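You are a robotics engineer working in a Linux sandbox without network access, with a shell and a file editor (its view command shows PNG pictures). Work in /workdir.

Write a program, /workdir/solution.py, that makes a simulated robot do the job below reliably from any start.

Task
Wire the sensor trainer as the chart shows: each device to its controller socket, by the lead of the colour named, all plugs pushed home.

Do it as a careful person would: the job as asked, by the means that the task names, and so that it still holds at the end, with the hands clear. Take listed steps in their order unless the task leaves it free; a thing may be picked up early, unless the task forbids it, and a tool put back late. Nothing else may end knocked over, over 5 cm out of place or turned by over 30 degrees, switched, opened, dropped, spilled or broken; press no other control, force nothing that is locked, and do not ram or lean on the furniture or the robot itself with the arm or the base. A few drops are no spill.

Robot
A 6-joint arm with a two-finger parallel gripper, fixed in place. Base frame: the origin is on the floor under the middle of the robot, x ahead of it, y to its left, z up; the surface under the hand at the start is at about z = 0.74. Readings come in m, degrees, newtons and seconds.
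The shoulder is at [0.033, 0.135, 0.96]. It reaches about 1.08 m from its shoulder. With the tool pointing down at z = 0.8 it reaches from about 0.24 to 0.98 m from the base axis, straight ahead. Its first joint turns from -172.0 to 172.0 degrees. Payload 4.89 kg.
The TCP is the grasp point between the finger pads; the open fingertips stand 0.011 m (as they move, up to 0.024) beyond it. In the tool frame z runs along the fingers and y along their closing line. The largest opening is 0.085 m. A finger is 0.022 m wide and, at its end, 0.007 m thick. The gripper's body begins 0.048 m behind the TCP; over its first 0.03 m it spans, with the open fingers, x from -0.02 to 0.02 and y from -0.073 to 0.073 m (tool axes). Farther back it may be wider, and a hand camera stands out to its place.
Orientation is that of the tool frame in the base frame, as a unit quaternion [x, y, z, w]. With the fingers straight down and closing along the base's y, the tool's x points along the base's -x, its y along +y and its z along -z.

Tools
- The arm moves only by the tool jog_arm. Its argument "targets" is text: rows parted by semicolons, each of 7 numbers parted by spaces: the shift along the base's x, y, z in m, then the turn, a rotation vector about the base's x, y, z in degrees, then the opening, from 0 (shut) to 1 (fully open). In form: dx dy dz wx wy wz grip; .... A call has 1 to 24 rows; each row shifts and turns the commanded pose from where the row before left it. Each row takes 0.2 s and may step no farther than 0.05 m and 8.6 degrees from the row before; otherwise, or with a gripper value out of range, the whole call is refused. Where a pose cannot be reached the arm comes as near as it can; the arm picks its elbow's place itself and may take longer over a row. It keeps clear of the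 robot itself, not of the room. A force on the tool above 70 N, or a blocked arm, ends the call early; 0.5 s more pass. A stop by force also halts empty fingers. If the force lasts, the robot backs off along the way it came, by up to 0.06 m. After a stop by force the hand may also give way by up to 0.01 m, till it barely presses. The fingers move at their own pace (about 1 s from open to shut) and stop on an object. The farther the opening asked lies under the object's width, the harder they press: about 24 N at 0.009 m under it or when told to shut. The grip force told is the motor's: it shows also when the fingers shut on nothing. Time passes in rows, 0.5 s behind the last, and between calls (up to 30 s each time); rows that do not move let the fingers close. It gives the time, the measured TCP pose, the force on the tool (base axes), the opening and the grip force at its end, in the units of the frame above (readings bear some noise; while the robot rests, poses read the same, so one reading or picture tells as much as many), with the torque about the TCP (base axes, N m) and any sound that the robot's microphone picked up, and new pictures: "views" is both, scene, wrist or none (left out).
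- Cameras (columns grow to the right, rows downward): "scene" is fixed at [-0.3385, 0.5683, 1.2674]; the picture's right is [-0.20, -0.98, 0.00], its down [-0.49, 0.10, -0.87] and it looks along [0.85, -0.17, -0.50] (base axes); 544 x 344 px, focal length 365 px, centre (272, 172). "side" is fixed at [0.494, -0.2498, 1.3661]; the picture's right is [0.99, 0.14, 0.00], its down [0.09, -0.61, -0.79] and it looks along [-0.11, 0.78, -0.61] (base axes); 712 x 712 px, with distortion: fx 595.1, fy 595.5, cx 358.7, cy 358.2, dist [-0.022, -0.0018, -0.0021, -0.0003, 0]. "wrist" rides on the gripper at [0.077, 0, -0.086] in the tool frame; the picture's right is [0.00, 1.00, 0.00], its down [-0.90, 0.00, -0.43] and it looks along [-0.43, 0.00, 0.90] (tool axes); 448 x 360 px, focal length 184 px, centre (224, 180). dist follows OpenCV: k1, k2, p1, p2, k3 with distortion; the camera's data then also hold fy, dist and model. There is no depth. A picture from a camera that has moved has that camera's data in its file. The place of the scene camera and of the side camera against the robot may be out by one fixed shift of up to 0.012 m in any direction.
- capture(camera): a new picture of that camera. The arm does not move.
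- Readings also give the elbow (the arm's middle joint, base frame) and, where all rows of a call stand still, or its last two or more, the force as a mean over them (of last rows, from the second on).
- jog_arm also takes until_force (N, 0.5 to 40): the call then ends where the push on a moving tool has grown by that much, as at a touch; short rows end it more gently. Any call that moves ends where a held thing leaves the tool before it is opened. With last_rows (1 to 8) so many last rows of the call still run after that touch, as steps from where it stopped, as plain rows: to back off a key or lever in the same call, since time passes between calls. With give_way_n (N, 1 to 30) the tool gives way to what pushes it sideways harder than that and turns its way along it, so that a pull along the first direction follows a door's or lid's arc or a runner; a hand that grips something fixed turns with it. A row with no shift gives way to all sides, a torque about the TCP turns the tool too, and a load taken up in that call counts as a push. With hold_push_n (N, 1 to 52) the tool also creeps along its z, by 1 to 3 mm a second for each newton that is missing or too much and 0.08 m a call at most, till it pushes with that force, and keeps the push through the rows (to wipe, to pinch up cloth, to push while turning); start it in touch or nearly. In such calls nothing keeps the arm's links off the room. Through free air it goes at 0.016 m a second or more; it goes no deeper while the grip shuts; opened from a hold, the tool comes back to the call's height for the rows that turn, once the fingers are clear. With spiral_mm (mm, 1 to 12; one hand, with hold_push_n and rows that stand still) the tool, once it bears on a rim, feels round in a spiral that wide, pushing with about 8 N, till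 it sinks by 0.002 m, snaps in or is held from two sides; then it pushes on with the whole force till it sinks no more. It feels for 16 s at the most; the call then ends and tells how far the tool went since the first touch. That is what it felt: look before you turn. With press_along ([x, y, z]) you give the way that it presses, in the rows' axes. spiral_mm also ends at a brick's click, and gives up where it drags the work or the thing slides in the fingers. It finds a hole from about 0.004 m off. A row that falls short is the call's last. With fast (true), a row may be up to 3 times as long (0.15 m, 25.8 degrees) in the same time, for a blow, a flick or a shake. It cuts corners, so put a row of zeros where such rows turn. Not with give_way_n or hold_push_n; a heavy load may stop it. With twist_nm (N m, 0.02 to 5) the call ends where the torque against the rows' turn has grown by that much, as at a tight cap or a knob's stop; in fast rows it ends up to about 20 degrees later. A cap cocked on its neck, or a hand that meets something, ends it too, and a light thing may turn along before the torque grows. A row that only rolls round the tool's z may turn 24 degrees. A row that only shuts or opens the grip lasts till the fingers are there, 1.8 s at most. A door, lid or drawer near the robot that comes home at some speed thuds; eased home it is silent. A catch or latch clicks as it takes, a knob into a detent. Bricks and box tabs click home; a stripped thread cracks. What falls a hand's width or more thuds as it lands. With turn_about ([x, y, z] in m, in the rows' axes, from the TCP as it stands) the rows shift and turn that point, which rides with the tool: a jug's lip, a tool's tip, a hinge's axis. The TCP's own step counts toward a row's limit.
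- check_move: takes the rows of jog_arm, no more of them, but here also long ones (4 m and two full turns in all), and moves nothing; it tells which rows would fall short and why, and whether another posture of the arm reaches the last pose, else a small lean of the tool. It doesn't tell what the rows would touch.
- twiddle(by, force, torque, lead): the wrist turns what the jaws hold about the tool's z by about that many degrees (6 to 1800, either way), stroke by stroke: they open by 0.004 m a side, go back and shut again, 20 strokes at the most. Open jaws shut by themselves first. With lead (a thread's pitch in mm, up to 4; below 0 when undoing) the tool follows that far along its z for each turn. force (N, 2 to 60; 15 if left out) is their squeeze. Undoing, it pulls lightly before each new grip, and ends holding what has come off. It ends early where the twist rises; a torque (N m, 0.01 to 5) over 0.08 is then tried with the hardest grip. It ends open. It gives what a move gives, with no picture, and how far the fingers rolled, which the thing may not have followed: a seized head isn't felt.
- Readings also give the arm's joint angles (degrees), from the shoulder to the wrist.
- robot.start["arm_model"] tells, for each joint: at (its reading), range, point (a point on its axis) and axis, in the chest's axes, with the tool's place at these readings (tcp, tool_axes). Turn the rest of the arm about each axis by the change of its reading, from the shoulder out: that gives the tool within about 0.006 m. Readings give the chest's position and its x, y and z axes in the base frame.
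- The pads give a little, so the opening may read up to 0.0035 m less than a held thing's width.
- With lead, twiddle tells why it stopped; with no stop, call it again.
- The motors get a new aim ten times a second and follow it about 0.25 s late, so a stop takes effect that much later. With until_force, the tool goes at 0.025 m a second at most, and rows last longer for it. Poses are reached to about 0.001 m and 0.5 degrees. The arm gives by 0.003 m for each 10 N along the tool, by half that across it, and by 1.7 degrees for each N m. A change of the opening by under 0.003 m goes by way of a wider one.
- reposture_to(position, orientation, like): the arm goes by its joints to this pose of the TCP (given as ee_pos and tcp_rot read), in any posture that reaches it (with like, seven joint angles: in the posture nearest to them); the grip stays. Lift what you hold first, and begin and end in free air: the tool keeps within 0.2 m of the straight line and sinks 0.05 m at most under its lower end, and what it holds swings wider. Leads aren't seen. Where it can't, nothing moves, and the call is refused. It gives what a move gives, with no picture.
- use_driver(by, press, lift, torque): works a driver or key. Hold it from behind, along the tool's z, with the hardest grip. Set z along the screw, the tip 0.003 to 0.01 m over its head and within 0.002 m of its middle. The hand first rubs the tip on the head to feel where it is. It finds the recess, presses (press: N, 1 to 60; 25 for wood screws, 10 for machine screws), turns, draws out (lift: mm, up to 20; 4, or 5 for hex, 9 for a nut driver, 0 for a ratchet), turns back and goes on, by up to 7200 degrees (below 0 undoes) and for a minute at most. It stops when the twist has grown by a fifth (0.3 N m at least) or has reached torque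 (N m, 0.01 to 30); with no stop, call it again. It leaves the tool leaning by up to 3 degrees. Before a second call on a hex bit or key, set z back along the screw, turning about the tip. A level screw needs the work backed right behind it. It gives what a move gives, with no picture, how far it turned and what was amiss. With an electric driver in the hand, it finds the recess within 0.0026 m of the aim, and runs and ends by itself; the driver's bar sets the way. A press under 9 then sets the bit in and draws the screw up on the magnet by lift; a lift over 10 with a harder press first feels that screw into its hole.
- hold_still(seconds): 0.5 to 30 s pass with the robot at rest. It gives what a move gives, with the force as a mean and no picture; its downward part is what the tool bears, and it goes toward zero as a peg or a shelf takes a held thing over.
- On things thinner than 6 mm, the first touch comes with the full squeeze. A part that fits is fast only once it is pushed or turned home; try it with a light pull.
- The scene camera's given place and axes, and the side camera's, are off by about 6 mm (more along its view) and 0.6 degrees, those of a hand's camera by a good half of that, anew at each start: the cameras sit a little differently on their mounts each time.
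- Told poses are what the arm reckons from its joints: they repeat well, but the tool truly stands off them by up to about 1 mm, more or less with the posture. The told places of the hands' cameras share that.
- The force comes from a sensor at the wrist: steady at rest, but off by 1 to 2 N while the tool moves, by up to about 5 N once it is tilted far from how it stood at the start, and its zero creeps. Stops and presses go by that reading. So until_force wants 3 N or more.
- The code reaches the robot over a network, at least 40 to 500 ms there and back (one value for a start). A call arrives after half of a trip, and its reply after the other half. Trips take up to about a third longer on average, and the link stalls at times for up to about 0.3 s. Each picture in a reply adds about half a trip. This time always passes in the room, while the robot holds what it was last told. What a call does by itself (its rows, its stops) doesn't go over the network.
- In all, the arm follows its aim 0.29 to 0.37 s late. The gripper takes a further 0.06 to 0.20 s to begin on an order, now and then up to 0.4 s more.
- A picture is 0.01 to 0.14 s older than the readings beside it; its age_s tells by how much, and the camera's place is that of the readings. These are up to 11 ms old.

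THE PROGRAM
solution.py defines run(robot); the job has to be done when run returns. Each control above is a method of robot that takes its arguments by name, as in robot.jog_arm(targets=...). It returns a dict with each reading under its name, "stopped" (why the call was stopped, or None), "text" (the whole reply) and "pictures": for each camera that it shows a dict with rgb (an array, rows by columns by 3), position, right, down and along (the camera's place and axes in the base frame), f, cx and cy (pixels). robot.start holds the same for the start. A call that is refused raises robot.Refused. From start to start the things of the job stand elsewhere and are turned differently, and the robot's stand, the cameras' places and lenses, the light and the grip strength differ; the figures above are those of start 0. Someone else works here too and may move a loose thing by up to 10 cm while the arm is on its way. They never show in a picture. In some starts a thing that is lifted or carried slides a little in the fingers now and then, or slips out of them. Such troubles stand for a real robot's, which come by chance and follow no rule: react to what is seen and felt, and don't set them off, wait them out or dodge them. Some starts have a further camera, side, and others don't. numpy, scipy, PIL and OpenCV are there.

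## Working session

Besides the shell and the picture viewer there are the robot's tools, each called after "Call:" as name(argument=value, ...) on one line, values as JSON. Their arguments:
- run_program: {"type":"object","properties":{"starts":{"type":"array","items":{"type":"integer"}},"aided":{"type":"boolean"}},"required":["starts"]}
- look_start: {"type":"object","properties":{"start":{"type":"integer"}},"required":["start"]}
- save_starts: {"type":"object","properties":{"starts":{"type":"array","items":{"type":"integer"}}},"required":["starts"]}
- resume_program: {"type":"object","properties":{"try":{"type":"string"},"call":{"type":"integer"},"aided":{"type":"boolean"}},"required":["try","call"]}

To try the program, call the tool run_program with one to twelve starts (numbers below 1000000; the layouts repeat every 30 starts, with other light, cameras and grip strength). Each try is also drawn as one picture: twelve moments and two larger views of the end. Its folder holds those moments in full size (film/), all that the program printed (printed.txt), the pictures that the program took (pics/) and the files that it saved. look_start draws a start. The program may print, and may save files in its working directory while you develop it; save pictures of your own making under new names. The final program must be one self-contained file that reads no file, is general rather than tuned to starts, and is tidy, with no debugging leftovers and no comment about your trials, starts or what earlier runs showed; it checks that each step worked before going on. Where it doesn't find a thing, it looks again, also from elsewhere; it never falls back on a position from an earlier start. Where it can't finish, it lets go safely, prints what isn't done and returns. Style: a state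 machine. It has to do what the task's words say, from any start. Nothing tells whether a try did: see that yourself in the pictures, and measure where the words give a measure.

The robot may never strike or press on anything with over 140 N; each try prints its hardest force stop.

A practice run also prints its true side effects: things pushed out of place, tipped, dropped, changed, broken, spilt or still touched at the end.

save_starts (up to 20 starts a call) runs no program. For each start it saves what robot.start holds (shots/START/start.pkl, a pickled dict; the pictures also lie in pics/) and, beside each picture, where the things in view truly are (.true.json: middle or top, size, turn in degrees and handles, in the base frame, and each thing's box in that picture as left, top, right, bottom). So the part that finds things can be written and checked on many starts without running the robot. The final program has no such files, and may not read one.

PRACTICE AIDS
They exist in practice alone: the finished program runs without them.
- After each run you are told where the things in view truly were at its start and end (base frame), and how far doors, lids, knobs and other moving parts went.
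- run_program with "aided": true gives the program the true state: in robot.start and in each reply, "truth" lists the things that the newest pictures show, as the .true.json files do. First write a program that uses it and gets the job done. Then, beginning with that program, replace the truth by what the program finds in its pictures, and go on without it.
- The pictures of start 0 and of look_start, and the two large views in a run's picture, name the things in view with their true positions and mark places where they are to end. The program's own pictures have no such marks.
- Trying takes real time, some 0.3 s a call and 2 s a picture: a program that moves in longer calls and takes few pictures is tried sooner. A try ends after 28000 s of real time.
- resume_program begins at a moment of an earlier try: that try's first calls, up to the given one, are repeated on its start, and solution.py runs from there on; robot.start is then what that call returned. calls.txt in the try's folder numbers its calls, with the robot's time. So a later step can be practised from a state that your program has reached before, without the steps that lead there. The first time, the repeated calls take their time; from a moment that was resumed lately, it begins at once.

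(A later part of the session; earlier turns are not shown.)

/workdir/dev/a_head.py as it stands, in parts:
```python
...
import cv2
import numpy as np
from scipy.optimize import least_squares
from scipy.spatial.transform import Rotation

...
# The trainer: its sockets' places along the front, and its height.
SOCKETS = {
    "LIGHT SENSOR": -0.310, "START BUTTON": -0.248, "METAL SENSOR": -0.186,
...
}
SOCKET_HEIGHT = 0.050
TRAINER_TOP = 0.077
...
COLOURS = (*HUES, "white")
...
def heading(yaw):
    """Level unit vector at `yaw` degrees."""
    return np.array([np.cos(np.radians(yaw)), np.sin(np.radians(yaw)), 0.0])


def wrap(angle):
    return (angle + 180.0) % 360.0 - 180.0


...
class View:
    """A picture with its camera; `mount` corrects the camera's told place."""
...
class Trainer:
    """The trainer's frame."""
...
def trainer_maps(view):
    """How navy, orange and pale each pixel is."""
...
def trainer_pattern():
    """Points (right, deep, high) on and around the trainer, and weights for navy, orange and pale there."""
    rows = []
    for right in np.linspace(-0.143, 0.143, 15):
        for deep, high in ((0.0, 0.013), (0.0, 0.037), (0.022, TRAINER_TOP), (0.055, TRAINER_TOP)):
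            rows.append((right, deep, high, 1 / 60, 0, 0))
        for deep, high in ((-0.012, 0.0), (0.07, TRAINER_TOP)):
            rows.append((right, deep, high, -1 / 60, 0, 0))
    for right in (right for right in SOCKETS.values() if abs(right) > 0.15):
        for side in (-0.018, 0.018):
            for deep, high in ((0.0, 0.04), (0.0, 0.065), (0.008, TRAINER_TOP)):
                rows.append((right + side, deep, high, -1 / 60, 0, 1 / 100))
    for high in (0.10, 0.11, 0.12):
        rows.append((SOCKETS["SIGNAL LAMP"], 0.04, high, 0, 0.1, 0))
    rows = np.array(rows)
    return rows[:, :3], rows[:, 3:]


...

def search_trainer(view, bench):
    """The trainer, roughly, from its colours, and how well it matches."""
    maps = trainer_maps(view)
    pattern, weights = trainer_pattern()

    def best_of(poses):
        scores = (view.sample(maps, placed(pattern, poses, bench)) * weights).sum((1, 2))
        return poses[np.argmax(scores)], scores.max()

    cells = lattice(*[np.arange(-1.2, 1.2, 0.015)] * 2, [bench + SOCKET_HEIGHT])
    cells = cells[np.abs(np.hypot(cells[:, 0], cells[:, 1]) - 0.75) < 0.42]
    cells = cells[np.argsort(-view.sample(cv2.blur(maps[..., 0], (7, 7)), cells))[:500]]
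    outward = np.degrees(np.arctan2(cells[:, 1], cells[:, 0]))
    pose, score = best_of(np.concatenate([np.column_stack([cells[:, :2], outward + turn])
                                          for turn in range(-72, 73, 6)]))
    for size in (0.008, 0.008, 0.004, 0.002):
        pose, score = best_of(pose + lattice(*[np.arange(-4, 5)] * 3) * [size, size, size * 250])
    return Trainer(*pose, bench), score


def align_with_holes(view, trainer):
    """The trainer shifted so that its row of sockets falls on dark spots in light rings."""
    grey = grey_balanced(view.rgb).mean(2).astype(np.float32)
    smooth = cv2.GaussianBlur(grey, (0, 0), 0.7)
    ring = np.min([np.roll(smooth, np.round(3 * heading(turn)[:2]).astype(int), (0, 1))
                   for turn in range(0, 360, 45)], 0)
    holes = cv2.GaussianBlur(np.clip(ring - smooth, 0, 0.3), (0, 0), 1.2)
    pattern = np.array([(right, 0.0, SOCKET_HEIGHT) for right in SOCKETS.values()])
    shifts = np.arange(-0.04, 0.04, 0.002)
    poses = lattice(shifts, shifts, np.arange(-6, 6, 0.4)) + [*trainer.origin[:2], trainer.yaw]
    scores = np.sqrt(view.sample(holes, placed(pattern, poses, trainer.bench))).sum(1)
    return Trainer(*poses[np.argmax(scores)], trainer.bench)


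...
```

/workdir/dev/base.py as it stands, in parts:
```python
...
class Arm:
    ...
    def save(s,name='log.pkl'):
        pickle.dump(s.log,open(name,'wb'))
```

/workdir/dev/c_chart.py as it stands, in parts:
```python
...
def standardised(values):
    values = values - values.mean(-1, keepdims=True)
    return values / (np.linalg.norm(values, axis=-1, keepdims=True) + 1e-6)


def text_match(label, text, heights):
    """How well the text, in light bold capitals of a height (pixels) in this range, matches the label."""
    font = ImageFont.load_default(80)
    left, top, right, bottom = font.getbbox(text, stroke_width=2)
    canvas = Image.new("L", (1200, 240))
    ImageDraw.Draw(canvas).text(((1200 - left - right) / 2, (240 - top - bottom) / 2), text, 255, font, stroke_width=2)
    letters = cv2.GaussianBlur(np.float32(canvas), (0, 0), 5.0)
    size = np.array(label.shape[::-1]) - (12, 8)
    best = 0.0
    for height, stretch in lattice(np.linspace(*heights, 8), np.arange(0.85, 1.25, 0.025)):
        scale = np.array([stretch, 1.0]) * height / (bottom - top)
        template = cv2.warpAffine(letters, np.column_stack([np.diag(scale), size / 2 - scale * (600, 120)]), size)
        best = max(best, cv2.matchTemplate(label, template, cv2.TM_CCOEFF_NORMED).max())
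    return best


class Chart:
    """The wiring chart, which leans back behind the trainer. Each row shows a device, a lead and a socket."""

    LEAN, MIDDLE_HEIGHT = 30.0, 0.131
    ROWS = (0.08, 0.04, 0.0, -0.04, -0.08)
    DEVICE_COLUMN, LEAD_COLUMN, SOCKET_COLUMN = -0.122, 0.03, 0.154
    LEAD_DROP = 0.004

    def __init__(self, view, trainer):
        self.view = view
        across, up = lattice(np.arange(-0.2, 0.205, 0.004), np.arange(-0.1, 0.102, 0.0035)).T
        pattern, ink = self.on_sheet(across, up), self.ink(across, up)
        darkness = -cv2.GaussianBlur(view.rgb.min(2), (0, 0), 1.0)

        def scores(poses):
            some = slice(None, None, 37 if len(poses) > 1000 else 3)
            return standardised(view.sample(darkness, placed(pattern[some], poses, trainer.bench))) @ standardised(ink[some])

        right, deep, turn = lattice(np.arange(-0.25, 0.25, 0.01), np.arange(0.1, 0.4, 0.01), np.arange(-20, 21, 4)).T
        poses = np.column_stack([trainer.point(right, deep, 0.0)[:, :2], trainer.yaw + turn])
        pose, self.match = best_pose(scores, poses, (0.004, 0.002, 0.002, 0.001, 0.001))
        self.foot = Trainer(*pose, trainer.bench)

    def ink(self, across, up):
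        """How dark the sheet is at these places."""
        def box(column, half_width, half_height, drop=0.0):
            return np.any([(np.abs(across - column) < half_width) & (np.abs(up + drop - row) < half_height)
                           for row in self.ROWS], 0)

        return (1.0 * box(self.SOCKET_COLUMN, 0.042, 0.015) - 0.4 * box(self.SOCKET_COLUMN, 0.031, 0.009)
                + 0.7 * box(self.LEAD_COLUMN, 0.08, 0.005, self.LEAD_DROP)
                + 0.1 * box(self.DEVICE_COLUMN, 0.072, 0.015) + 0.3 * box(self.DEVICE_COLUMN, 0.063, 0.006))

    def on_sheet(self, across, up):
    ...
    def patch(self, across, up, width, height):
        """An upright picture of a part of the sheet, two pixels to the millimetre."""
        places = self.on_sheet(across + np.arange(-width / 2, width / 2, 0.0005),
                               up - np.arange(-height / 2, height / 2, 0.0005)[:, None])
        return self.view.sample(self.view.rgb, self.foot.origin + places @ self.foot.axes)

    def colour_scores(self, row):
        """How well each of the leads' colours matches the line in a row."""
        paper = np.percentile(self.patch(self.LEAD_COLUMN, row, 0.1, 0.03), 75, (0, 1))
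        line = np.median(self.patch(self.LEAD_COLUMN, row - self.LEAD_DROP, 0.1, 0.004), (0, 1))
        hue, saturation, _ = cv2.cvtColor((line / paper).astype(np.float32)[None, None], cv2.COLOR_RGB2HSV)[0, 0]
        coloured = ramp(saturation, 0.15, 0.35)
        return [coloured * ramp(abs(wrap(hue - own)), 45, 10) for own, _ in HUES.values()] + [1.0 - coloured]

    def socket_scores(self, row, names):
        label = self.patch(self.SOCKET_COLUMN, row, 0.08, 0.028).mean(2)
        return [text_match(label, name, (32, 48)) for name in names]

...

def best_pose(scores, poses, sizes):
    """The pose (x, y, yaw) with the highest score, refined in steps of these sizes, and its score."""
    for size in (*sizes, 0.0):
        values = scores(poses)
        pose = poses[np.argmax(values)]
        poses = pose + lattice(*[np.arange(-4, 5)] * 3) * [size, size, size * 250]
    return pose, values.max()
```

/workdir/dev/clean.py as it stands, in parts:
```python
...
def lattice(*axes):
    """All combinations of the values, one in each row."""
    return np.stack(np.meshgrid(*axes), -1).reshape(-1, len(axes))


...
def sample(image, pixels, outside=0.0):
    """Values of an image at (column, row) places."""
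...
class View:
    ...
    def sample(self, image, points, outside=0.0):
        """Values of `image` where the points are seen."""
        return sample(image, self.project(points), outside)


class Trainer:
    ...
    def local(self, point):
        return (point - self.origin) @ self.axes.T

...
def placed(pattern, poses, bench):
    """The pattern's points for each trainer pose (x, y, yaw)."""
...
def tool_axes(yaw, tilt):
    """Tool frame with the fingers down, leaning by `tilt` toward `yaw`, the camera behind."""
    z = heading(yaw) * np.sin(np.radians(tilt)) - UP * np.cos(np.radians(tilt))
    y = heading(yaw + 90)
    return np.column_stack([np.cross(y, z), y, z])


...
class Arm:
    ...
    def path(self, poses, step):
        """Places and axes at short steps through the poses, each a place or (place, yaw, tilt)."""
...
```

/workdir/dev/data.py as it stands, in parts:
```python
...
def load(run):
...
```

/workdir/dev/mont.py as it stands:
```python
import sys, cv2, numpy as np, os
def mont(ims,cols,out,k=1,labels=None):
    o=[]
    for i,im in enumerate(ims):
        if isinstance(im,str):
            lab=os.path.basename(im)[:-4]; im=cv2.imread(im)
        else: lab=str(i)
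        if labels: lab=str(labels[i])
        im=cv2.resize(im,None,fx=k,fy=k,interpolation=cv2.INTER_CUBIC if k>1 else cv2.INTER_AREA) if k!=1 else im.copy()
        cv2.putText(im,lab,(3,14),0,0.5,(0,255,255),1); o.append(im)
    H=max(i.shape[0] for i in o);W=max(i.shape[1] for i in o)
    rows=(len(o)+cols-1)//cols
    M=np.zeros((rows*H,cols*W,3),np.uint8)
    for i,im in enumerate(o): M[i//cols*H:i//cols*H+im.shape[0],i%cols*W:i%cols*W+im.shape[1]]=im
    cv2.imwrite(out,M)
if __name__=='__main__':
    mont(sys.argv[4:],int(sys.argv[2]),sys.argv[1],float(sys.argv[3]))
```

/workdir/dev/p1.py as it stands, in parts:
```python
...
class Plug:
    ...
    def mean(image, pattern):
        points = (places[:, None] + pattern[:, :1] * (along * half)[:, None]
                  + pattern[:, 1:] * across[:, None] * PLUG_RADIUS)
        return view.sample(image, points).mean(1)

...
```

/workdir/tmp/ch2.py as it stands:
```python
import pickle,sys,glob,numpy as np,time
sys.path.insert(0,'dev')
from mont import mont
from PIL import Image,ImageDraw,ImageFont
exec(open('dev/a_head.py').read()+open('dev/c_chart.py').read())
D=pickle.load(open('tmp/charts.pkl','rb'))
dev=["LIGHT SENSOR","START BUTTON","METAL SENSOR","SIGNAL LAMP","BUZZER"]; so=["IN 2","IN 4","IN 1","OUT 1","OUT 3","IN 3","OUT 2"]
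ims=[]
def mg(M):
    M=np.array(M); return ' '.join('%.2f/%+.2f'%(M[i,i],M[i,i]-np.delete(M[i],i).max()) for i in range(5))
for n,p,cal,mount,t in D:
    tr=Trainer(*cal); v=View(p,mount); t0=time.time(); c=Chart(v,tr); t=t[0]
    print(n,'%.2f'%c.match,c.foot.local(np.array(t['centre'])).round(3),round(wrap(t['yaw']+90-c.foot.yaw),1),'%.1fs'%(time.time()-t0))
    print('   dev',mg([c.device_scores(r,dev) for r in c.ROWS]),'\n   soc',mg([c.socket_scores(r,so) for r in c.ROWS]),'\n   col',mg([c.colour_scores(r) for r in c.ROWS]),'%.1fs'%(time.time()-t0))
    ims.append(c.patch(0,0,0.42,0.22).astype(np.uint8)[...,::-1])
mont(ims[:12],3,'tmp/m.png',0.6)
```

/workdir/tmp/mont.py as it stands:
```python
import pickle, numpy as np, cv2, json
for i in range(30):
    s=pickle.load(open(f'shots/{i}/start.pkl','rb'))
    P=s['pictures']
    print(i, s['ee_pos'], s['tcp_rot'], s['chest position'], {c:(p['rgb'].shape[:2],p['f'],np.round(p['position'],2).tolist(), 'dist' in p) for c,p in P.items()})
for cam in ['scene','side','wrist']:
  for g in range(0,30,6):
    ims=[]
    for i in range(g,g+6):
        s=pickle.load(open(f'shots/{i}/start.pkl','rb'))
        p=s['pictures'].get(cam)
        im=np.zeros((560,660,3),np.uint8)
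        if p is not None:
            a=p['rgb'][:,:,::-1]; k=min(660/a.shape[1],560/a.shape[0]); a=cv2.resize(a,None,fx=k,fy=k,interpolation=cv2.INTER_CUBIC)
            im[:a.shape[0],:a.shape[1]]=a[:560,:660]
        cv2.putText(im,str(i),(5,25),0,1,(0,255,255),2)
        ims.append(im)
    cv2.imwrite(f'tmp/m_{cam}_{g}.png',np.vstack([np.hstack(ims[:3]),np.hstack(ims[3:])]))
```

```bash
cd /workdir && cat > tmp/ch3.py <<'E'
import pickle,sys,glob,numpy as np,time
from PIL import Image,ImageDraw,ImageFont
exec(open('dev/a_head.py').read()+open('dev/c_chart.py').read())
D=pickle.load(open('tmp/charts.pkl','rb'))
A=[]
for n,p,cal,mount,t in D:
    tr=Trainer(*cal); v=View(p,mount); c=Chart(v,tr)
    A.append(c.patch(0,0,0.44,0.22))
A=np.mean(A,0)
ink=c.ink(*np.meshgrid(np.arange(-0.22,0.22,0.0005),-np.arange(-0.11,0.11,0.0005))).astype(np.float32)
e=np.abs(cv2.Laplacian(ink,cv2.CV_32F))>0.01
B=A.copy();B[e]=(255,0,255)
cv2.imwrite('tmp/m.png',cv2.resize(np.vstack([A,B])[...,::-1].astype(np.uint8),None,fx=1.3,fy=1.3))
E
python3 tmp/ch3.py
```

```text
(no output)
```

View /workdir/tmp/m.png

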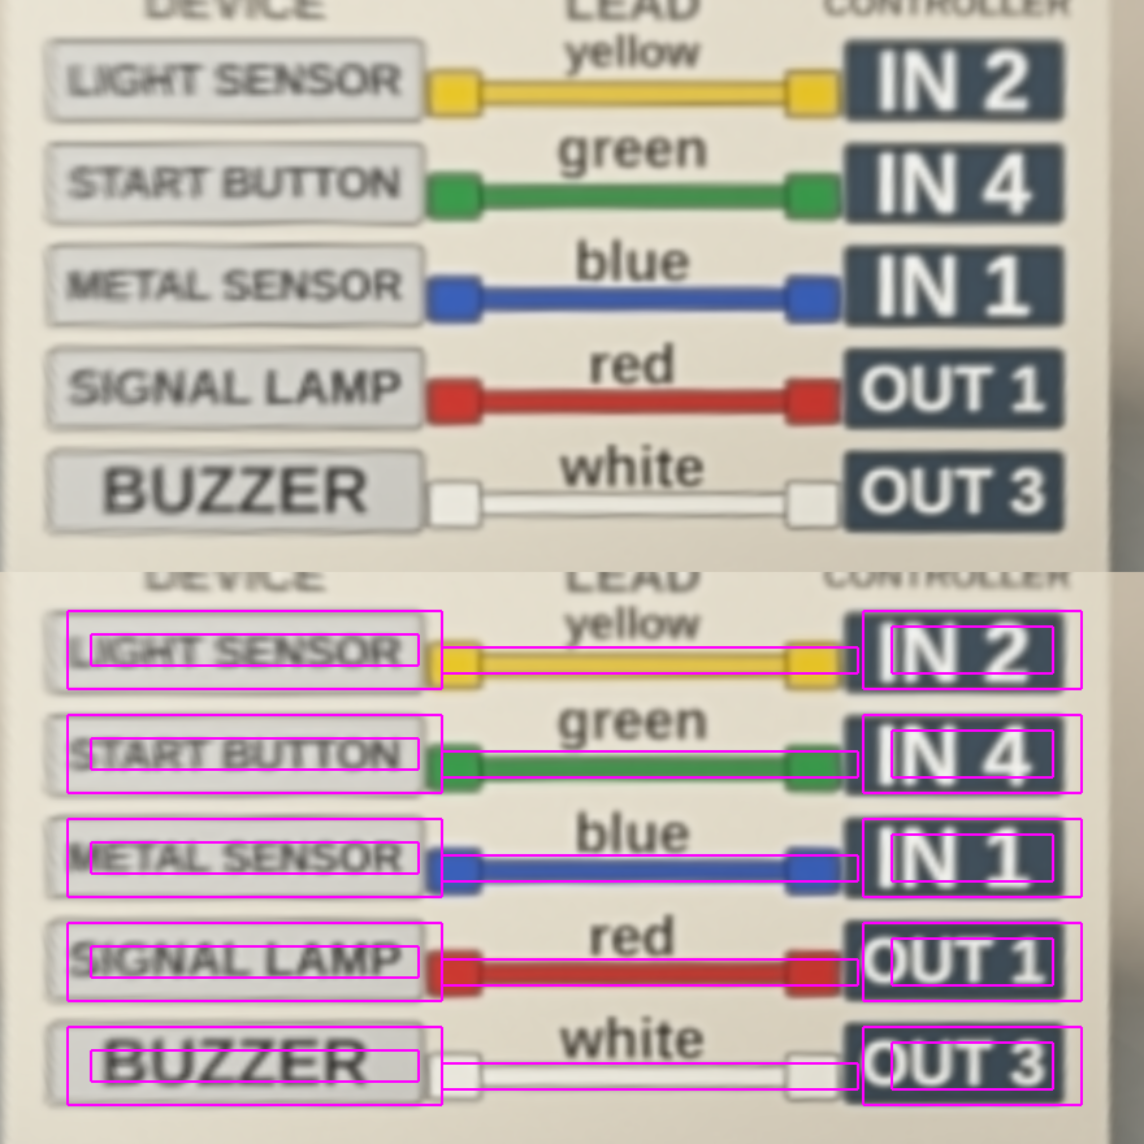

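```bash
cd /workdir && python3 - <<'E'
s=open('dev/c_chart.py').read()
s=s.replace('''        across, up = lattice(np.arange(-0.2, 0.205, 0.004), np.arange(-0.1, 0.102, 0.0035)).T
''','''        across, up = np.random.default_rng(0).uniform((-0.205, -0.105), (0.208, 0.1), (3000, 2)).T
''')
s=s.replace('''            some = slice(None, None, 37 if len(poses) > 1000 else 3)
            return standardised(view.sample(darkness, placed(pattern[some], poses, trainer.bench))) @ standardised(ink[some])
''','''            some = slice(300 if len(poses) > 1000 else None)
            seen = view.sample(darkness, placed(pattern[some], poses, trainer.bench))
            return standardised(seen) @ standardised(ink[some])
''')
s=s.replace('''        return (1.0 * box(self.SOCKET_COLUMN, 0.042, 0.015) - 0.4 * box(self.SOCKET_COLUMN, 0.031, 0.009)
                + 0.7 * box(self.LEAD_COLUMN, 0.08, 0.005, self.LEAD_DROP)
                + 0.1 * box(self.DEVICE_COLUMN, 0.072, 0.015) + 0.3 * box(self.DEVICE_COLUMN, 0.063, 0.006))
''','''        lead = (box(self.LEAD_COLUMN, 0.06, 0.0045, self.LEAD_DROP)
                | box(self.LEAD_COLUMN - 0.069, 0.01, 0.009, self.LEAD_DROP)
                | box(self.LEAD_COLUMN + 0.069, 0.01, 0.009, self.LEAD_DROP))
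        return (1.0 * box(self.SOCKET_COLUMN, 0.042, 0.015) - 0.5 * box(self.SOCKET_COLUMN, 0.031, 0.01) + 0.8 * lead
                + 0.1 * box(self.DEVICE_COLUMN, 0.072, 0.015) + 0.3 * box(self.DEVICE_COLUMN, 0.063, 0.006))
''')
open('dev/c_chart.py','w').write(s)
E
python3 tmp/ch2.py
```

```text
22 0.75 [0.002 0.018 0.133] -0.8 2.2s
   dev 0.92/+0.20 0.90/+0.18 0.91/+0.17 0.91/+0.36 0.87/+0.46 
   soc 0.95/+0.06 0.94/+0.11 0.90/+0.04 0.94/+0.02 0.96/+0.03 
   col 1.00/+1.00 1.00/+1.00 1.00/+1.00 1.00/+1.00 1.00/+1.00 11.0s
30 0.75 [0.003 0.021 0.133] -1.3 2.5s
   dev 0.90/+0.16 0.91/+0.14 0.91/+0.14 0.88/+0.33 0.73/+0.29 
   soc 0.98/+0.06 0.98/+0.11 0.94/+0.05 0.94/+0.02 0.97/+0.02 
   col 1.00/+1.00 1.00/+1.00 1.00/+1.00 1.00/+1.00 1.00/+1.00 10.9s
31 0.75 [0.002 0.018 0.132] -1.1 2.4s
   dev 0.92/+0.22 0.91/+0.19 0.91/+0.17 0.92/+0.38 0.90/+0.49 
   soc 0.97/+0.06 0.96/+0.11 0.91/+0.04 0.94/+0.02 0.97/+0.03 
   col 1.00/+1.00 1.00/+1.00 1.00/+1.00 1.00/+1.00 1.00/+1.00 11.5s
33 0.74 [0.003 0.02  0.132] -0.2 2.4s
   dev 0.90/+0.19 0.88/+0.19 0.89/+0.16 0.90/+0.37 0.84/+0.43 
   soc 0.92/+0.06 0.89/+0.12 0.86/+0.04 0.92/+0.03 0.93/+0.03 
   col 1.00/+1.00 1.00/+1.00 1.00/+1.00 1.00/+1.00 1.00/+1.00 10.7s
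35 0.75 [0.002 0.021 0.133] -1.5 2.3s
   dev 0.93/+0.21 0.90/+0.17 0.91/+0.17 0.87/+0.35 0.73/+0.31 
   soc 0.96/+0.06 0.95/+0.12 0.91/+0.04 0.94/+0.02 0.97/+0.02 
   col 1.00/+1.00 1.00/+1.00 1.00/+1.00 1.00/+1.00 1.00/+1.00 10.8s
36 0.74 [0.001 0.02  0.133] -0.5 2.0s
   dev 0.93/+0.22 0.88/+0.23 0.87/+0.20 0.87/+0.36 0.82/+0.43 
   soc 0.95/+0.06 0.95/+0.12 0.90/+0.03 0.95/+0.03 0.97/+0.03 
   col 1.00/+1.00 1.00/+1.00 1.00/+1.00 1.00/+1.00 1.00/+1.00 9.2s
39 0.76 [-0.     0.018  0.133] -0.5 2.2s
   dev 0.92/+0.23 0.89/+0.18 0.91/+0.18 0.91/+0.37 0.89/+0.48 
   soc 0.93/+0.06 0.92/+0.11 0.88/+0.05 0.93/+0.03 0.95/+0.04 
   col 1.00/+1.00 1.00/+1.00 1.00/+1.00 1.00/+1.00 1.00/+1.00 9.5s
43 0.77 [0.003 0.018 0.132] 0.1 2.3s
   dev 0.87/+0.14 0.87/+0.10 0.88/+0.13 0.93/+0.34 0.94/+0.44 
   soc 0.98/+0.05 0.99/+0.13 0.94/+0.04 0.95/+0.04 0.96/+0.02 
   col 1.00/+1.00 1.00/+1.00 1.00/+1.00 1.00/+1.00 1.00/+1.00 11.0s
48 0.74 [0.003 0.018 0.132] -1.0 2.4s
   dev 0.89/+0.16 0.88/+0.13 0.90/+0.13 0.93/+0.34 0.92/+0.46 
   soc 0.98/+0.06 0.98/+0.12 0.94/+0.04 0.95/+0.03 0.97/+0.02 
   col 1.00/+1.00 1.00/+1.00 1.00/+1.00 1.00/+1.00 1.00/+1.00 10.8s
54 0.74 [-0.     0.018  0.132] -0.7 2.4s
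   dev 0.91/+0.19 0.91/+0.17 0.91/+0.16 0.93/+0.37 0.87/+0.44 
   soc 0.98/+0.06 0.98/+0.12 0.94/+0.04 0.95/+0.02 0.96/+0.02 
   col 1.00/+1.00 1.00/+1.00 1.00/+1.00 1.00/+1.00 1.00/+1.00 10.5s
55 0.74 [0.001 0.019 0.133] -0.4 2.4s
   dev 0.90/+0.22 0.88/+0.19 0.89/+0.18 0.89/+0.36 0.88/+0.47 
   soc 0.93/+0.06 0.92/+0.12 0.88/+0.05 0.93/+0.03 0.95/+0.03 
   col 1.00/+1.00 1.00/+1.00 1.00/+1.00 1.00/+1.00 1.00/+1.00 10.1s
56 0.74 [0.002 0.021 0.134] -0.5 2.0s
   dev 0.89/+0.22 0.87/+0.20 0.88/+0.18 0.89/+0.36 0.88/+0.48 
   soc 0.92/+0.06 0.90/+0.11 0.86/+0.03 0.93/+0.03 0.94/+0.03 
   col 1.00/+1.00 1.00/+1.00 1.00/+1.00 1.00/+1.00 1.00/+1.00 10.4s
58 0.75 [0.001 0.02  0.133] -1.0 2.4s
   dev 0.91/+0.20 0.91/+0.17 0.91/+0.16 0.92/+0.36 0.85/+0.42 
   soc 0.98/+0.06 0.97/+0.12 0.93/+0.04 0.96/+0.03 0.97/+0.02 
   col 1.00/+1.00 1.00/+1.00 1.00/+1.00 1.00/+1.00 1.00/+1.00 9.9s
```

```bash
cd /workdir && python3 - <<'E'
s=open('dev/c_chart.py').read()
a=s.index('def text_match'); b=s.index('class Chart')
s=s[:a]+'''def text_scores(labels, text, heights):
    """How well the text, in light bold capitals of a height (pixels) in this range, matches each label."""
    font = ImageFont.load_default(80)
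    left, top, right, bottom = font.getbbox(text, stroke_width=2)
    middle = np.array([600, 120])
    canvas = Image.new("L", tuple(2 * middle))
    ImageDraw.Draw(canvas).text(tuple(middle - ((left + right) / 2, (top + bottom) / 2)), text, 255, font,
                                stroke_width=2)
    letters = cv2.GaussianBlur(np.float32(canvas), (0, 0), 5.0)
    play = np.array([12, 8])
    size = labels[0].shape[::-1] - play
    cut = int(0.65 * size[0])
    scores = []
    for height, stretch in lattice(np.linspace(*heights, 8), np.arange(0.85, 1.25, 0.025)):
        scale = np.array([stretch, 1.0]) * height / (bottom - top)
        template = cv2.warpAffine(letters, np.column_stack([np.diag(scale), size / 2 - scale * middle]), size)
        # The end counts by itself, since some names differ in their last sign alone.
        scores.append([(cv2.matchTemplate(label[:, :cut + play[0]], template[:, :cut], cv2.TM_CCOEFF_NORMED)
                        + cv2.matchTemplate(label[:, cut:], template[:, cut:], cv2.TM_CCOEFF_NORMED)).max() / 2
                       for label in labels] if template[:, cut:].max() > 200 else np.zeros(len(labels)))
    return np.max(scores, 0)


def clear_reading(scores, names):
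    """The best name for each row (scores: names by rows), if all are clear and no two are the same."""
    second, best = np.sort(scores, 0)[-2:]
    chosen = [names[index] for index in np.argmax(scores, 0)]
    clear = np.all(best > 0.65) and np.all(best - second > 0.02) and len(set(chosen)) == len(chosen)
    return chosen if clear else None


'''+s[b:]
a=s.index('    def socket_scores')
s=s[:a]+'''    def read(self):
        """For each colour its two sockets, or None if the chart can't be made out."""
        devices = [-self.patch(self.DEVICE_COLUMN, row, 0.142, 0.026).mean(2) for row in self.ROWS]
        terminals = [self.patch(self.SOCKET_COLUMN, row, 0.08, 0.028).mean(2) for row in self.ROWS]
        columns = (clear_reading(np.transpose([self.colour_scores(row) for row in self.ROWS]), COLOURS),
                   clear_reading([text_scores(devices, name, (22, 38)) for name in DEVICES], list(DEVICES)),
                   clear_reading([text_scores(terminals, name, (32, 48)) for name in CONTROLLER], list(CONTROLLER)))
        if None in columns:
            return None
        return {colour: (device, terminal) for colour, device, terminal in zip(*columns)}
'''
s=s.replace("pose, self.match = best_pose","pose, _ = best_pose")
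open('dev/c_chart.py','w').write(s)

s=open('dev/a_head.py').read()
s=s.replace('''import numpy as np
from scipy''','''import numpy as np
from PIL import Image, ImageDraw, ImageFont
from scipy''')
a=s.index('SOCKETS = {'); b=s.index('SOCKET_HEIGHT =')
s=s[:a]+'''DEVICES = {"LIGHT SENSOR": -0.310, "START BUTTON": -0.248, "METAL SENSOR": -0.186, "BUZZER": 0.186,
           "SIGNAL LAMP": 0.248}
CONTROLLER = {"IN 1": -0.126, "IN 2": -0.084, "IN 3": -0.042, "IN 4": 0.0, "OUT 1": 0.042, "OUT 2": 0.084,
              "OUT 3": 0.126}
SOCKETS = DEVICES | CONTROLLER
'''+s[b:]
s=s.replace("for right in (right for right in SOCKETS.values() if abs(right) > 0.15):","for right in DEVICES.values():")
a=s.index('def search_trainer'); b=s.index('def align_with_holes')
s=s[:a]+'''def best_pose(scores, poses, sizes):
    """The pose (x, y, yaw) with the highest score, refined in steps of these sizes, and its score."""
    for size in (*sizes, 0.0):
        values = scores(poses)
        pose = poses[np.argmax(values)]
        poses = pose + lattice(*[np.arange(-4, 5)] * 3) * [size, size, size * 250]
    return pose, values.max()


def search_trainer(view, bench):
    """The trainer, roughly, from its colours, and how well it matches."""
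    maps = trainer_maps(view)
    pattern, weights = trainer_pattern()

    def scores(poses):
        return (view.sample(maps, placed(pattern, poses, bench)) * weights).sum((1, 2))

    cells = lattice(*[np.arange(-1.2, 1.2, 0.015)] * 2, [bench + SOCKET_HEIGHT])
    cells = cells[np.abs(np.hypot(cells[:, 0], cells[:, 1]) - 0.75) < 0.42]
    cells = cells[np.argsort(-view.sample(cv2.blur(maps[..., 0], (7, 7)), cells))[:500]]
    outward = np.degrees(np.arctan2(cells[:, 1], cells[:, 0]))
    poses = np.concatenate([np.column_stack([cells[:, :2], outward + turn]) for turn in range(-72, 73, 6)])
    pose, score = best_pose(scores, poses, (0.008, 0.008, 0.004, 0.002))
    return Trainer(*pose, bench), score


'''+s[b:]
open('dev/a_head.py','w').write(s)
E
cat > tmp/ch2.py <<'E'
import pickle,sys,glob,numpy as np,time
exec(open('dev/a_head.py').read()+open('dev/c_chart.py').read())
D=pickle.load(open('tmp/charts.pkl','rb'))
cr=clear_reading
def clear_reading(s,n):
    a,b=np.sort(s,0)[-2:]; print('  ',b.round(2),(b-a).round(2),end=''); return cr(s,n)
for n,p,cal,mount,t in D:
    tr=Trainer(*cal); v=View(p,mount); t0=time.time(); r=Chart(v,tr).read()
    print('\n',n,r=={"yellow": ("LIGHT SENSOR", "IN 2"), "green": ("START BUTTON", "IN 4"), "blue": ("METAL SENSOR", "IN 1"), "red": ("SIGNAL LAMP","OUT 1"), "white": ("BUZZER","OUT 3")},'%.1f'%(time.time()-t0))
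E
python3 tmp/ch2.py
```

```text
   [1. 1. 1. 1. 1.] [1. 1. 1. 1. 1.]   [0.92 0.9  0.91 0.91 0.88] [0.16 0.18 0.14 0.34 0.46]   [0.95 0.94 0.88 0.91 0.96] [0.09 0.14 0.06 0.03 0.06]
 22 True 12.0
   [1. 1. 1. 1. 1.] [1. 1. 1. 1. 1.]   [0.9  0.91 0.91 0.89 0.75] [0.13 0.15 0.11 0.32 0.3 ]   [0.98 0.98 0.93 0.92 0.97] [0.09 0.14 0.07 0.03 0.03]
 30 True 11.5
   [1. 1. 1. 1. 1.] [1. 1. 1. 1. 1.]   [0.93 0.91 0.92 0.92 0.9 ] [0.18 0.18 0.14 0.36 0.48]   [0.96 0.96 0.9  0.92 0.97] [0.1  0.13 0.07 0.03 0.05]
 31 True 11.5
   [1. 1. 1. 1. 1.] [1. 1. 1. 1. 1.]   [0.9  0.88 0.89 0.9  0.84] [0.15 0.18 0.13 0.35 0.43]   [0.92 0.89 0.85 0.89 0.93] [0.1  0.14 0.07 0.04 0.06]
 33 True 11.1
   [1. 1. 1. 1. 1.] [1. 1. 1. 1. 1.]   [0.93 0.91 0.92 0.88 0.75] [0.17 0.17 0.13 0.33 0.32]   [0.96 0.95 0.9  0.91 0.96] [0.09 0.15 0.07 0.04 0.04]
 35 True 11.1
   [1. 1. 1. 1. 1.] [1. 1. 1. 1. 1.]   [0.93 0.88 0.87 0.87 0.83] [0.18 0.23 0.16 0.34 0.44]   [0.95 0.95 0.88 0.93 0.96] [0.1  0.14 0.06 0.04 0.04]
 36 True 11.4
   [1. 1. 1. 1. 1.] [1. 1. 1. 1. 1.]   [0.92 0.9  0.91 0.91 0.89] [0.2  0.19 0.13 0.35 0.46]   [0.93 0.91 0.87 0.91 0.95] [0.1  0.12 0.07 0.05 0.06]
 39 True 10.2
   [1. 1. 1. 1. 1.] [1. 1. 1. 1. 1.]   [0.88 0.87 0.88 0.93 0.94] [0.12 0.1  0.1  0.32 0.44]   [0.98 0.99 0.92 0.93 0.96] [0.08 0.15 0.06 0.04 0.03]
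 43 True 10.2
   [1. 1. 1. 1. 1.] [1. 1. 1. 1. 1.]   [0.9  0.89 0.9  0.93 0.92] [0.14 0.13 0.1  0.33 0.45]   [0.98 0.98 0.92 0.93 0.97] [0.09 0.14 0.05 0.03 0.03]
 48 True 12.0
   [1. 1. 1. 1. 1.] [1. 1. 1. 1. 1.]   [0.92 0.91 0.92 0.94 0.89] [0.16 0.17 0.13 0.36 0.44]   [0.97 0.98 0.92 0.93 0.96] [0.09 0.14 0.06 0.03 0.03]
 54 True 11.9
   [1. 1. 1. 1. 1.] [1. 1. 1. 1. 1.]   [0.9  0.88 0.9  0.89 0.88] [0.18 0.19 0.14 0.34 0.47]   [0.93 0.92 0.87 0.91 0.94] [0.09 0.15 0.07 0.04 0.05]
 55 True 11.8
   [1. 1. 1. 1. 1.] [1. 1. 1. 1. 1.]   [0.89 0.88 0.88 0.89 0.88] [0.18 0.2  0.14 0.34 0.48]   [0.92 0.91 0.85 0.91 0.94] [0.09 0.14 0.05 0.05 0.05]
 56 True 12.1
   [1. 1. 1. 1. 1.] [1. 1. 1. 1. 1.]   [0.91 0.91 0.91 0.92 0.86] [0.16 0.17 0.13 0.34 0.42]   [0.98 0.97 0.91 0.94 0.97] [0.09 0.15 0.06 0.04 0.04]
 58 True 12.3
```

```bash
cd /workdir && cat > tmp/j6.py <<'E'
import pickle,sys,glob,numpy as np
exec(open('dev/a_head.py').read())
rows=[]
for d in sorted(glob.glob('runs/011_start*')):
    L=pickle.load(open(d+'/log.pkl','rb'))
    am=L[0][2]['arm_model']
    if d.endswith('30'): print(am)
    print(d,L[0][2]['ee_pos'],L[0][2]['chest position'],L[0][2]['joint angles'])
    for n,k,r in L:
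        if 'ee_pos' in r:
            R=Rotation.from_quat(r['tcp_rot']).as_matrix(); yaw=np.degrees(np.arctan2(-R[0,1],R[1,1])); tilt=np.degrees(np.arctan2(R[:,2]@heading(yaw),-R[2,2]))
            rows.append((*r['ee_pos'],yaw,tilt,r['joint angles'][0],r['joint angles'][6]))
A=np.array(rows); np.save('tmp/j.npy',A)
out=np.degrees(np.arctan2(A[:,1],A[:,0])); r=np.hypot(A[:,0],A[:,1])
e=wrap(A[:,6]-(out-np.degrees(np.arcsin(0.135/r))-A[:,3]))
for lo in range(-180,180,30):
    m=(A[:,6]>lo)&(A[:,6]<=lo+30)
    if m.any(): print(lo,m.sum(),e[m].min().round(1),e[m].max().round(1))
E
python3 tmp/j6.py
```

```text
{'at': [13.5, 9.81, 0.0, 95.55, 105.34, 90.0, 13.53], 'range': [[-170.0, 170.0], [-95.0, 112.0], [0.0, 0.0], [2.0, 164.0], [-66.0, 273.0], [-170.0, 170.0], [-175.0, 175.0]], 'point': [[0.06, 0.0, 0.0], [0.0278, 0.1342, 0.0], [0.0278, 0.1342, 0.0], [0.1288, 0.0237, 0.4188], [0.4963, 0.1119, 0.315], [0.4667, 0.2354, 0.315], [0.5639, 0.2587, 0.215]], 'axis': [[0.0, 0.0, 1.0], [-0.2334, 0.9724, 0.0], [0.0, 0.0, 0.0], [-0.2334, 0.9724, 0.0], [0.2334, -0.9724, 0.0], [-0.9724, -0.2334, 0.0003], [-0.0003, 0.0, -1.0]], 'slides': [False, False, False, False, False, False, False], 'tcp': [0.5638, 0.2587, 0.0729], 'tool_axes': [[-1.0, 0.0006, 0.0003], [0.0006, 1.0, 0.0], [-0.0003, 0.0, -1.0]]}
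runs/011_start30 [0.5639, 0.2587, 1.033] [-0.0002, -0.0001, 0.96] [13.5, 9.8, 0.0, 95.5, 105.3, 90.0, 13.5]
runs/011_start31 [0.0122, -0.5605, 1.0497] [-0.0, -0.0001, 0.9599] [-108.7, 8.7, 0.0, 94.4, 103.1, 90.0, -108.6]
runs/011_start33 [0.5487, 0.2555, 1.0495] [-0.0, 0.0001, 0.9599] [13.5, 7.2, 0.0, 96.1, 103.4, 90.0, 13.5]
runs/011_start35 [0.5944, -0.2007, 1.0138] [-0.0001, 0.0002, 0.9599] [-34.2, 11.1, 0.0, 96.9, 108.0, 90.0, -34.2]
runs/011_start36 [0.565, 0.0359, 1.0352] [0.0, -0.0001, 0.96] [-11.3, 1.5, 0.0, 104.4, 105.9, 90.0, -11.3]
runs/011_start39 [0.4984, -0.2992, 1.0212] [-0.0001, 0.0001, 0.96] [-48.9, 5.5, 0.0, 102.4, 107.8, 90.0, -48.9]
runs/011_start43 [0.4273, 0.2105, 1.067] [-0.0, 0.0, 0.9599] [11.3, -11.5, 0.0, 111.4, 99.9, 89.9, 11.3]
runs/011_start48 [0.6233, 0.1023, 1.0151] [-0.0001, 0.0001, 0.9599] [-3.3, 11.3, 0.0, 96.4, 107.7, 90.0, -3.3]
runs/011_start54 [0.116, 0.4298, 1.0309] [0.0001, -0.0001, 0.9599] [64.6, -8.8, 0.0, 114.6, 105.8, 90.0, 64.6]
runs/011_start55 [0.5544, -0.0813, 1.0789] [0.0001, 0.0001, 0.96] [-24.9, -0.5, 0.0, 99.9, 99.4, 90.0, -24.9]
runs/011_start56 [0.4049, -0.2477, 1.0933] [0.0001, 0.0, 0.9599] [-54.0, -11.8, 0.0, 107.7, 95.9, 90.1, -54.1]
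runs/011_start58 [0.5594, -0.037, 1.0483] [0.0001, -0.0001, 0.9601] [-19.7, 0.3, 0.0, 103.7, 103.9, 90.0, -19.8]
-180 114 -4.0 -3.3
-150 23 -10.9 -7.2
-120 51 -10.3 -3.4
-90 124 -11.1 -0.4
-60 692 -10.1 2.2
-30 1258 -6.9 4.7
0 847 -4.1 6.1
30 121 -2.1 8.6
60 33 0.6 7.8
90 6 5.0 5.0
120 108 -4.1 2.3
```

```bash
cd /workdir && cat > tmp/drift.py <<'E'
import pickle,sys,glob,numpy as np
sys.path.insert(0,'dev')
from clean import *
for d in sorted(glob.glob(sys.argv[1]))[:5]:
    L=pickle.load(open(d+'/log.pkl','rb')); (x,y,yaw,b),mount,notes=pickle.load(open(d+'/cal.pkl','rb')); tr=Trainer(x,y,yaw,b)
    o=[]
    for n,k,r in L:
        if r.get('state')=='plug_in' and 'views' in k:
            R=Rotation.from_quat(r['tcp_rot']).as_matrix()
            o.append(str(Rotation.from_matrix(tool_axes(yaw,15).T@R).as_rotvec(degrees=True).round(1))+'%.1f'%(tr.local(np.array(r['ee_pos']))[1]*1000))
    print(d[-2:],*o)
print(set(r['stopped'][9:] for n,k,r in L if r.get('stopped')))
E
python3 tmp/drift.py 'runs/011_start*'; grep -h "^    [A-Z]" runs/011_start*/trace.txt | sed 's/\[/[ /' | awk '{for(i=1;i<=NF;i++) if($i=="[") print $(i-1), $(i+2)}' > tmp/x.txt; awk '{print $2}' tmp/x.txt | sort | uniq -c; sort -n tmp/x.txt | head -5
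```

```text
30 [-0.1 -0.3  0.1]-46.8 [-0.1  0.2 -0.3]-45.0 [ 0.2 -0.1 -0.3]-46.2 [ 0.1 -0.  -0.3]-45.3 [-0.  -0.2 -0. ]-46.2 [-0.  -0.  -0.2]-44.8 [ 0.1 -0.3 -0.1]-44.7 [ 0.3  0.1 -0.2]-45.7 [ 0.3 -0.3  0.1]-45.3 [-0.2 -0.1  0. ]-44.8
31 [ 0.3 -0.2 -0.3]-44.9 [-0.2 -0.2  0.2]-45.7 [0.3 0.3 0.2]-45.2 [-0.1  0.   0.2]-45.5 [-0.1 -0.1 -0. ]-45.1 [-0.   0.2  0. ]-45.5 [-0.1 -0.1 -0. ]-44.4 [-0.2  0.3 -0.3]-45.7 [ 0.2  0.2 -0.2]-43.7 [ 0.2 -0.1  0.2]-45.1 [0.2 0.  0.1]-44.9 [0.1 0.1 0.2]-44.8
33 [-0.1 -0.4 -0.1]-45.9 [-0.2 -0.1 -0. ]-45.5 [-0.1 -0.3 -0. ]-45.3 [ 0.2 -0.1  0.1]-45.2 [-0.2 -0.4 -0.4]-45.4 [-0.  -0.2 -0.2]-44.4 [ 0.2 -0.4  0. ]-45.5 [0.  0.1 0.1]-45.7 [ 0.1 -0.1  0.2]-46.8 [-0.4 -0.3 -0.1]-45.9
35 [-0.3 -0.2  0. ]-46.0 [ 0.  -0.1 -0.1]-45.5 [-0.  -0.1  0.4]-44.9 [-0.1  0.1 -0.2]-45.8 [ 0.3 -0.1  0.1]-45.7 [-0.3 -0.3 -0.2]-44.8 [ 0.1  0.2 -0. ]-44.6 [  0.3 -15.    0. ]-46.9 [ 0.   0.1 -0.1]-44.5 [-0.1  0.1 -0.1]-44.8 [ 0.1 -0.2 -0. ]-45.7 [-0.1  0.1 -0.1]-45.1
36 [-0.1 -0.2  0.2]-45.3 [-0.1 -0.2  0. ]-45.0 [-0.   0.1 -0.3]-44.9 [-0.  -0.2 -0.2]-45.7 [-0.  -0.2 -0.1]-45.6 [ 0.1  0.1 -0.2]-45.3 [ 0.  -0.2  0.1]-44.7 [-0.1 -0.3  0. ]-45.0 [ 0.2 -0.1  0.1]-46.0 [-0.1  0.2  0. ]-44.4
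{"n row 10: the force on the tool changed by as much as was asked; the commanded pose now lies on the row's line, as far along as the tool got", "n row 12: the force on the tool changed by as much as was asked; the commanded pose now lies on the row's line, as far along as the tool got", "n row 9: the force on the tool changed by as much as was asked; the commanded pose now lies on the row's line, as far along as the tool got", "n row 8: the force on the tool changed by as much as was asked; the commanded pose now lies on the row's line, as far along as the tool got", "n row 7: the force on the tool changed by as much as was asked; the commanded pose now lies on the row's line, as far along as the tool got", 'n row 3: it sank and bears again, or is held from two sides; the commanded pose is now the measured one', "n row 6: the force on the tool changed by as much as was asked; the commanded pose now lies on the row's line, as far along as the tool got"}
      1 -0.012
      1 -0.0125
      1 -0.0128
      4 -0.013
      2 -0.0132
     23 -0.0135
      5 -0.0139
     32 -0.014
     14 -0.0142
     33 -0.0145
      4 -0.0146
      3 -0.0149
     20 -0.015
      2 -0.0153
      6 -0.0155
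      1 -0.016
      2 -0.0165
0.9 -0.0145
0.92 -0.013
0.92 -0.0135
0.92 -0.0135
0.92 -0.0145
```

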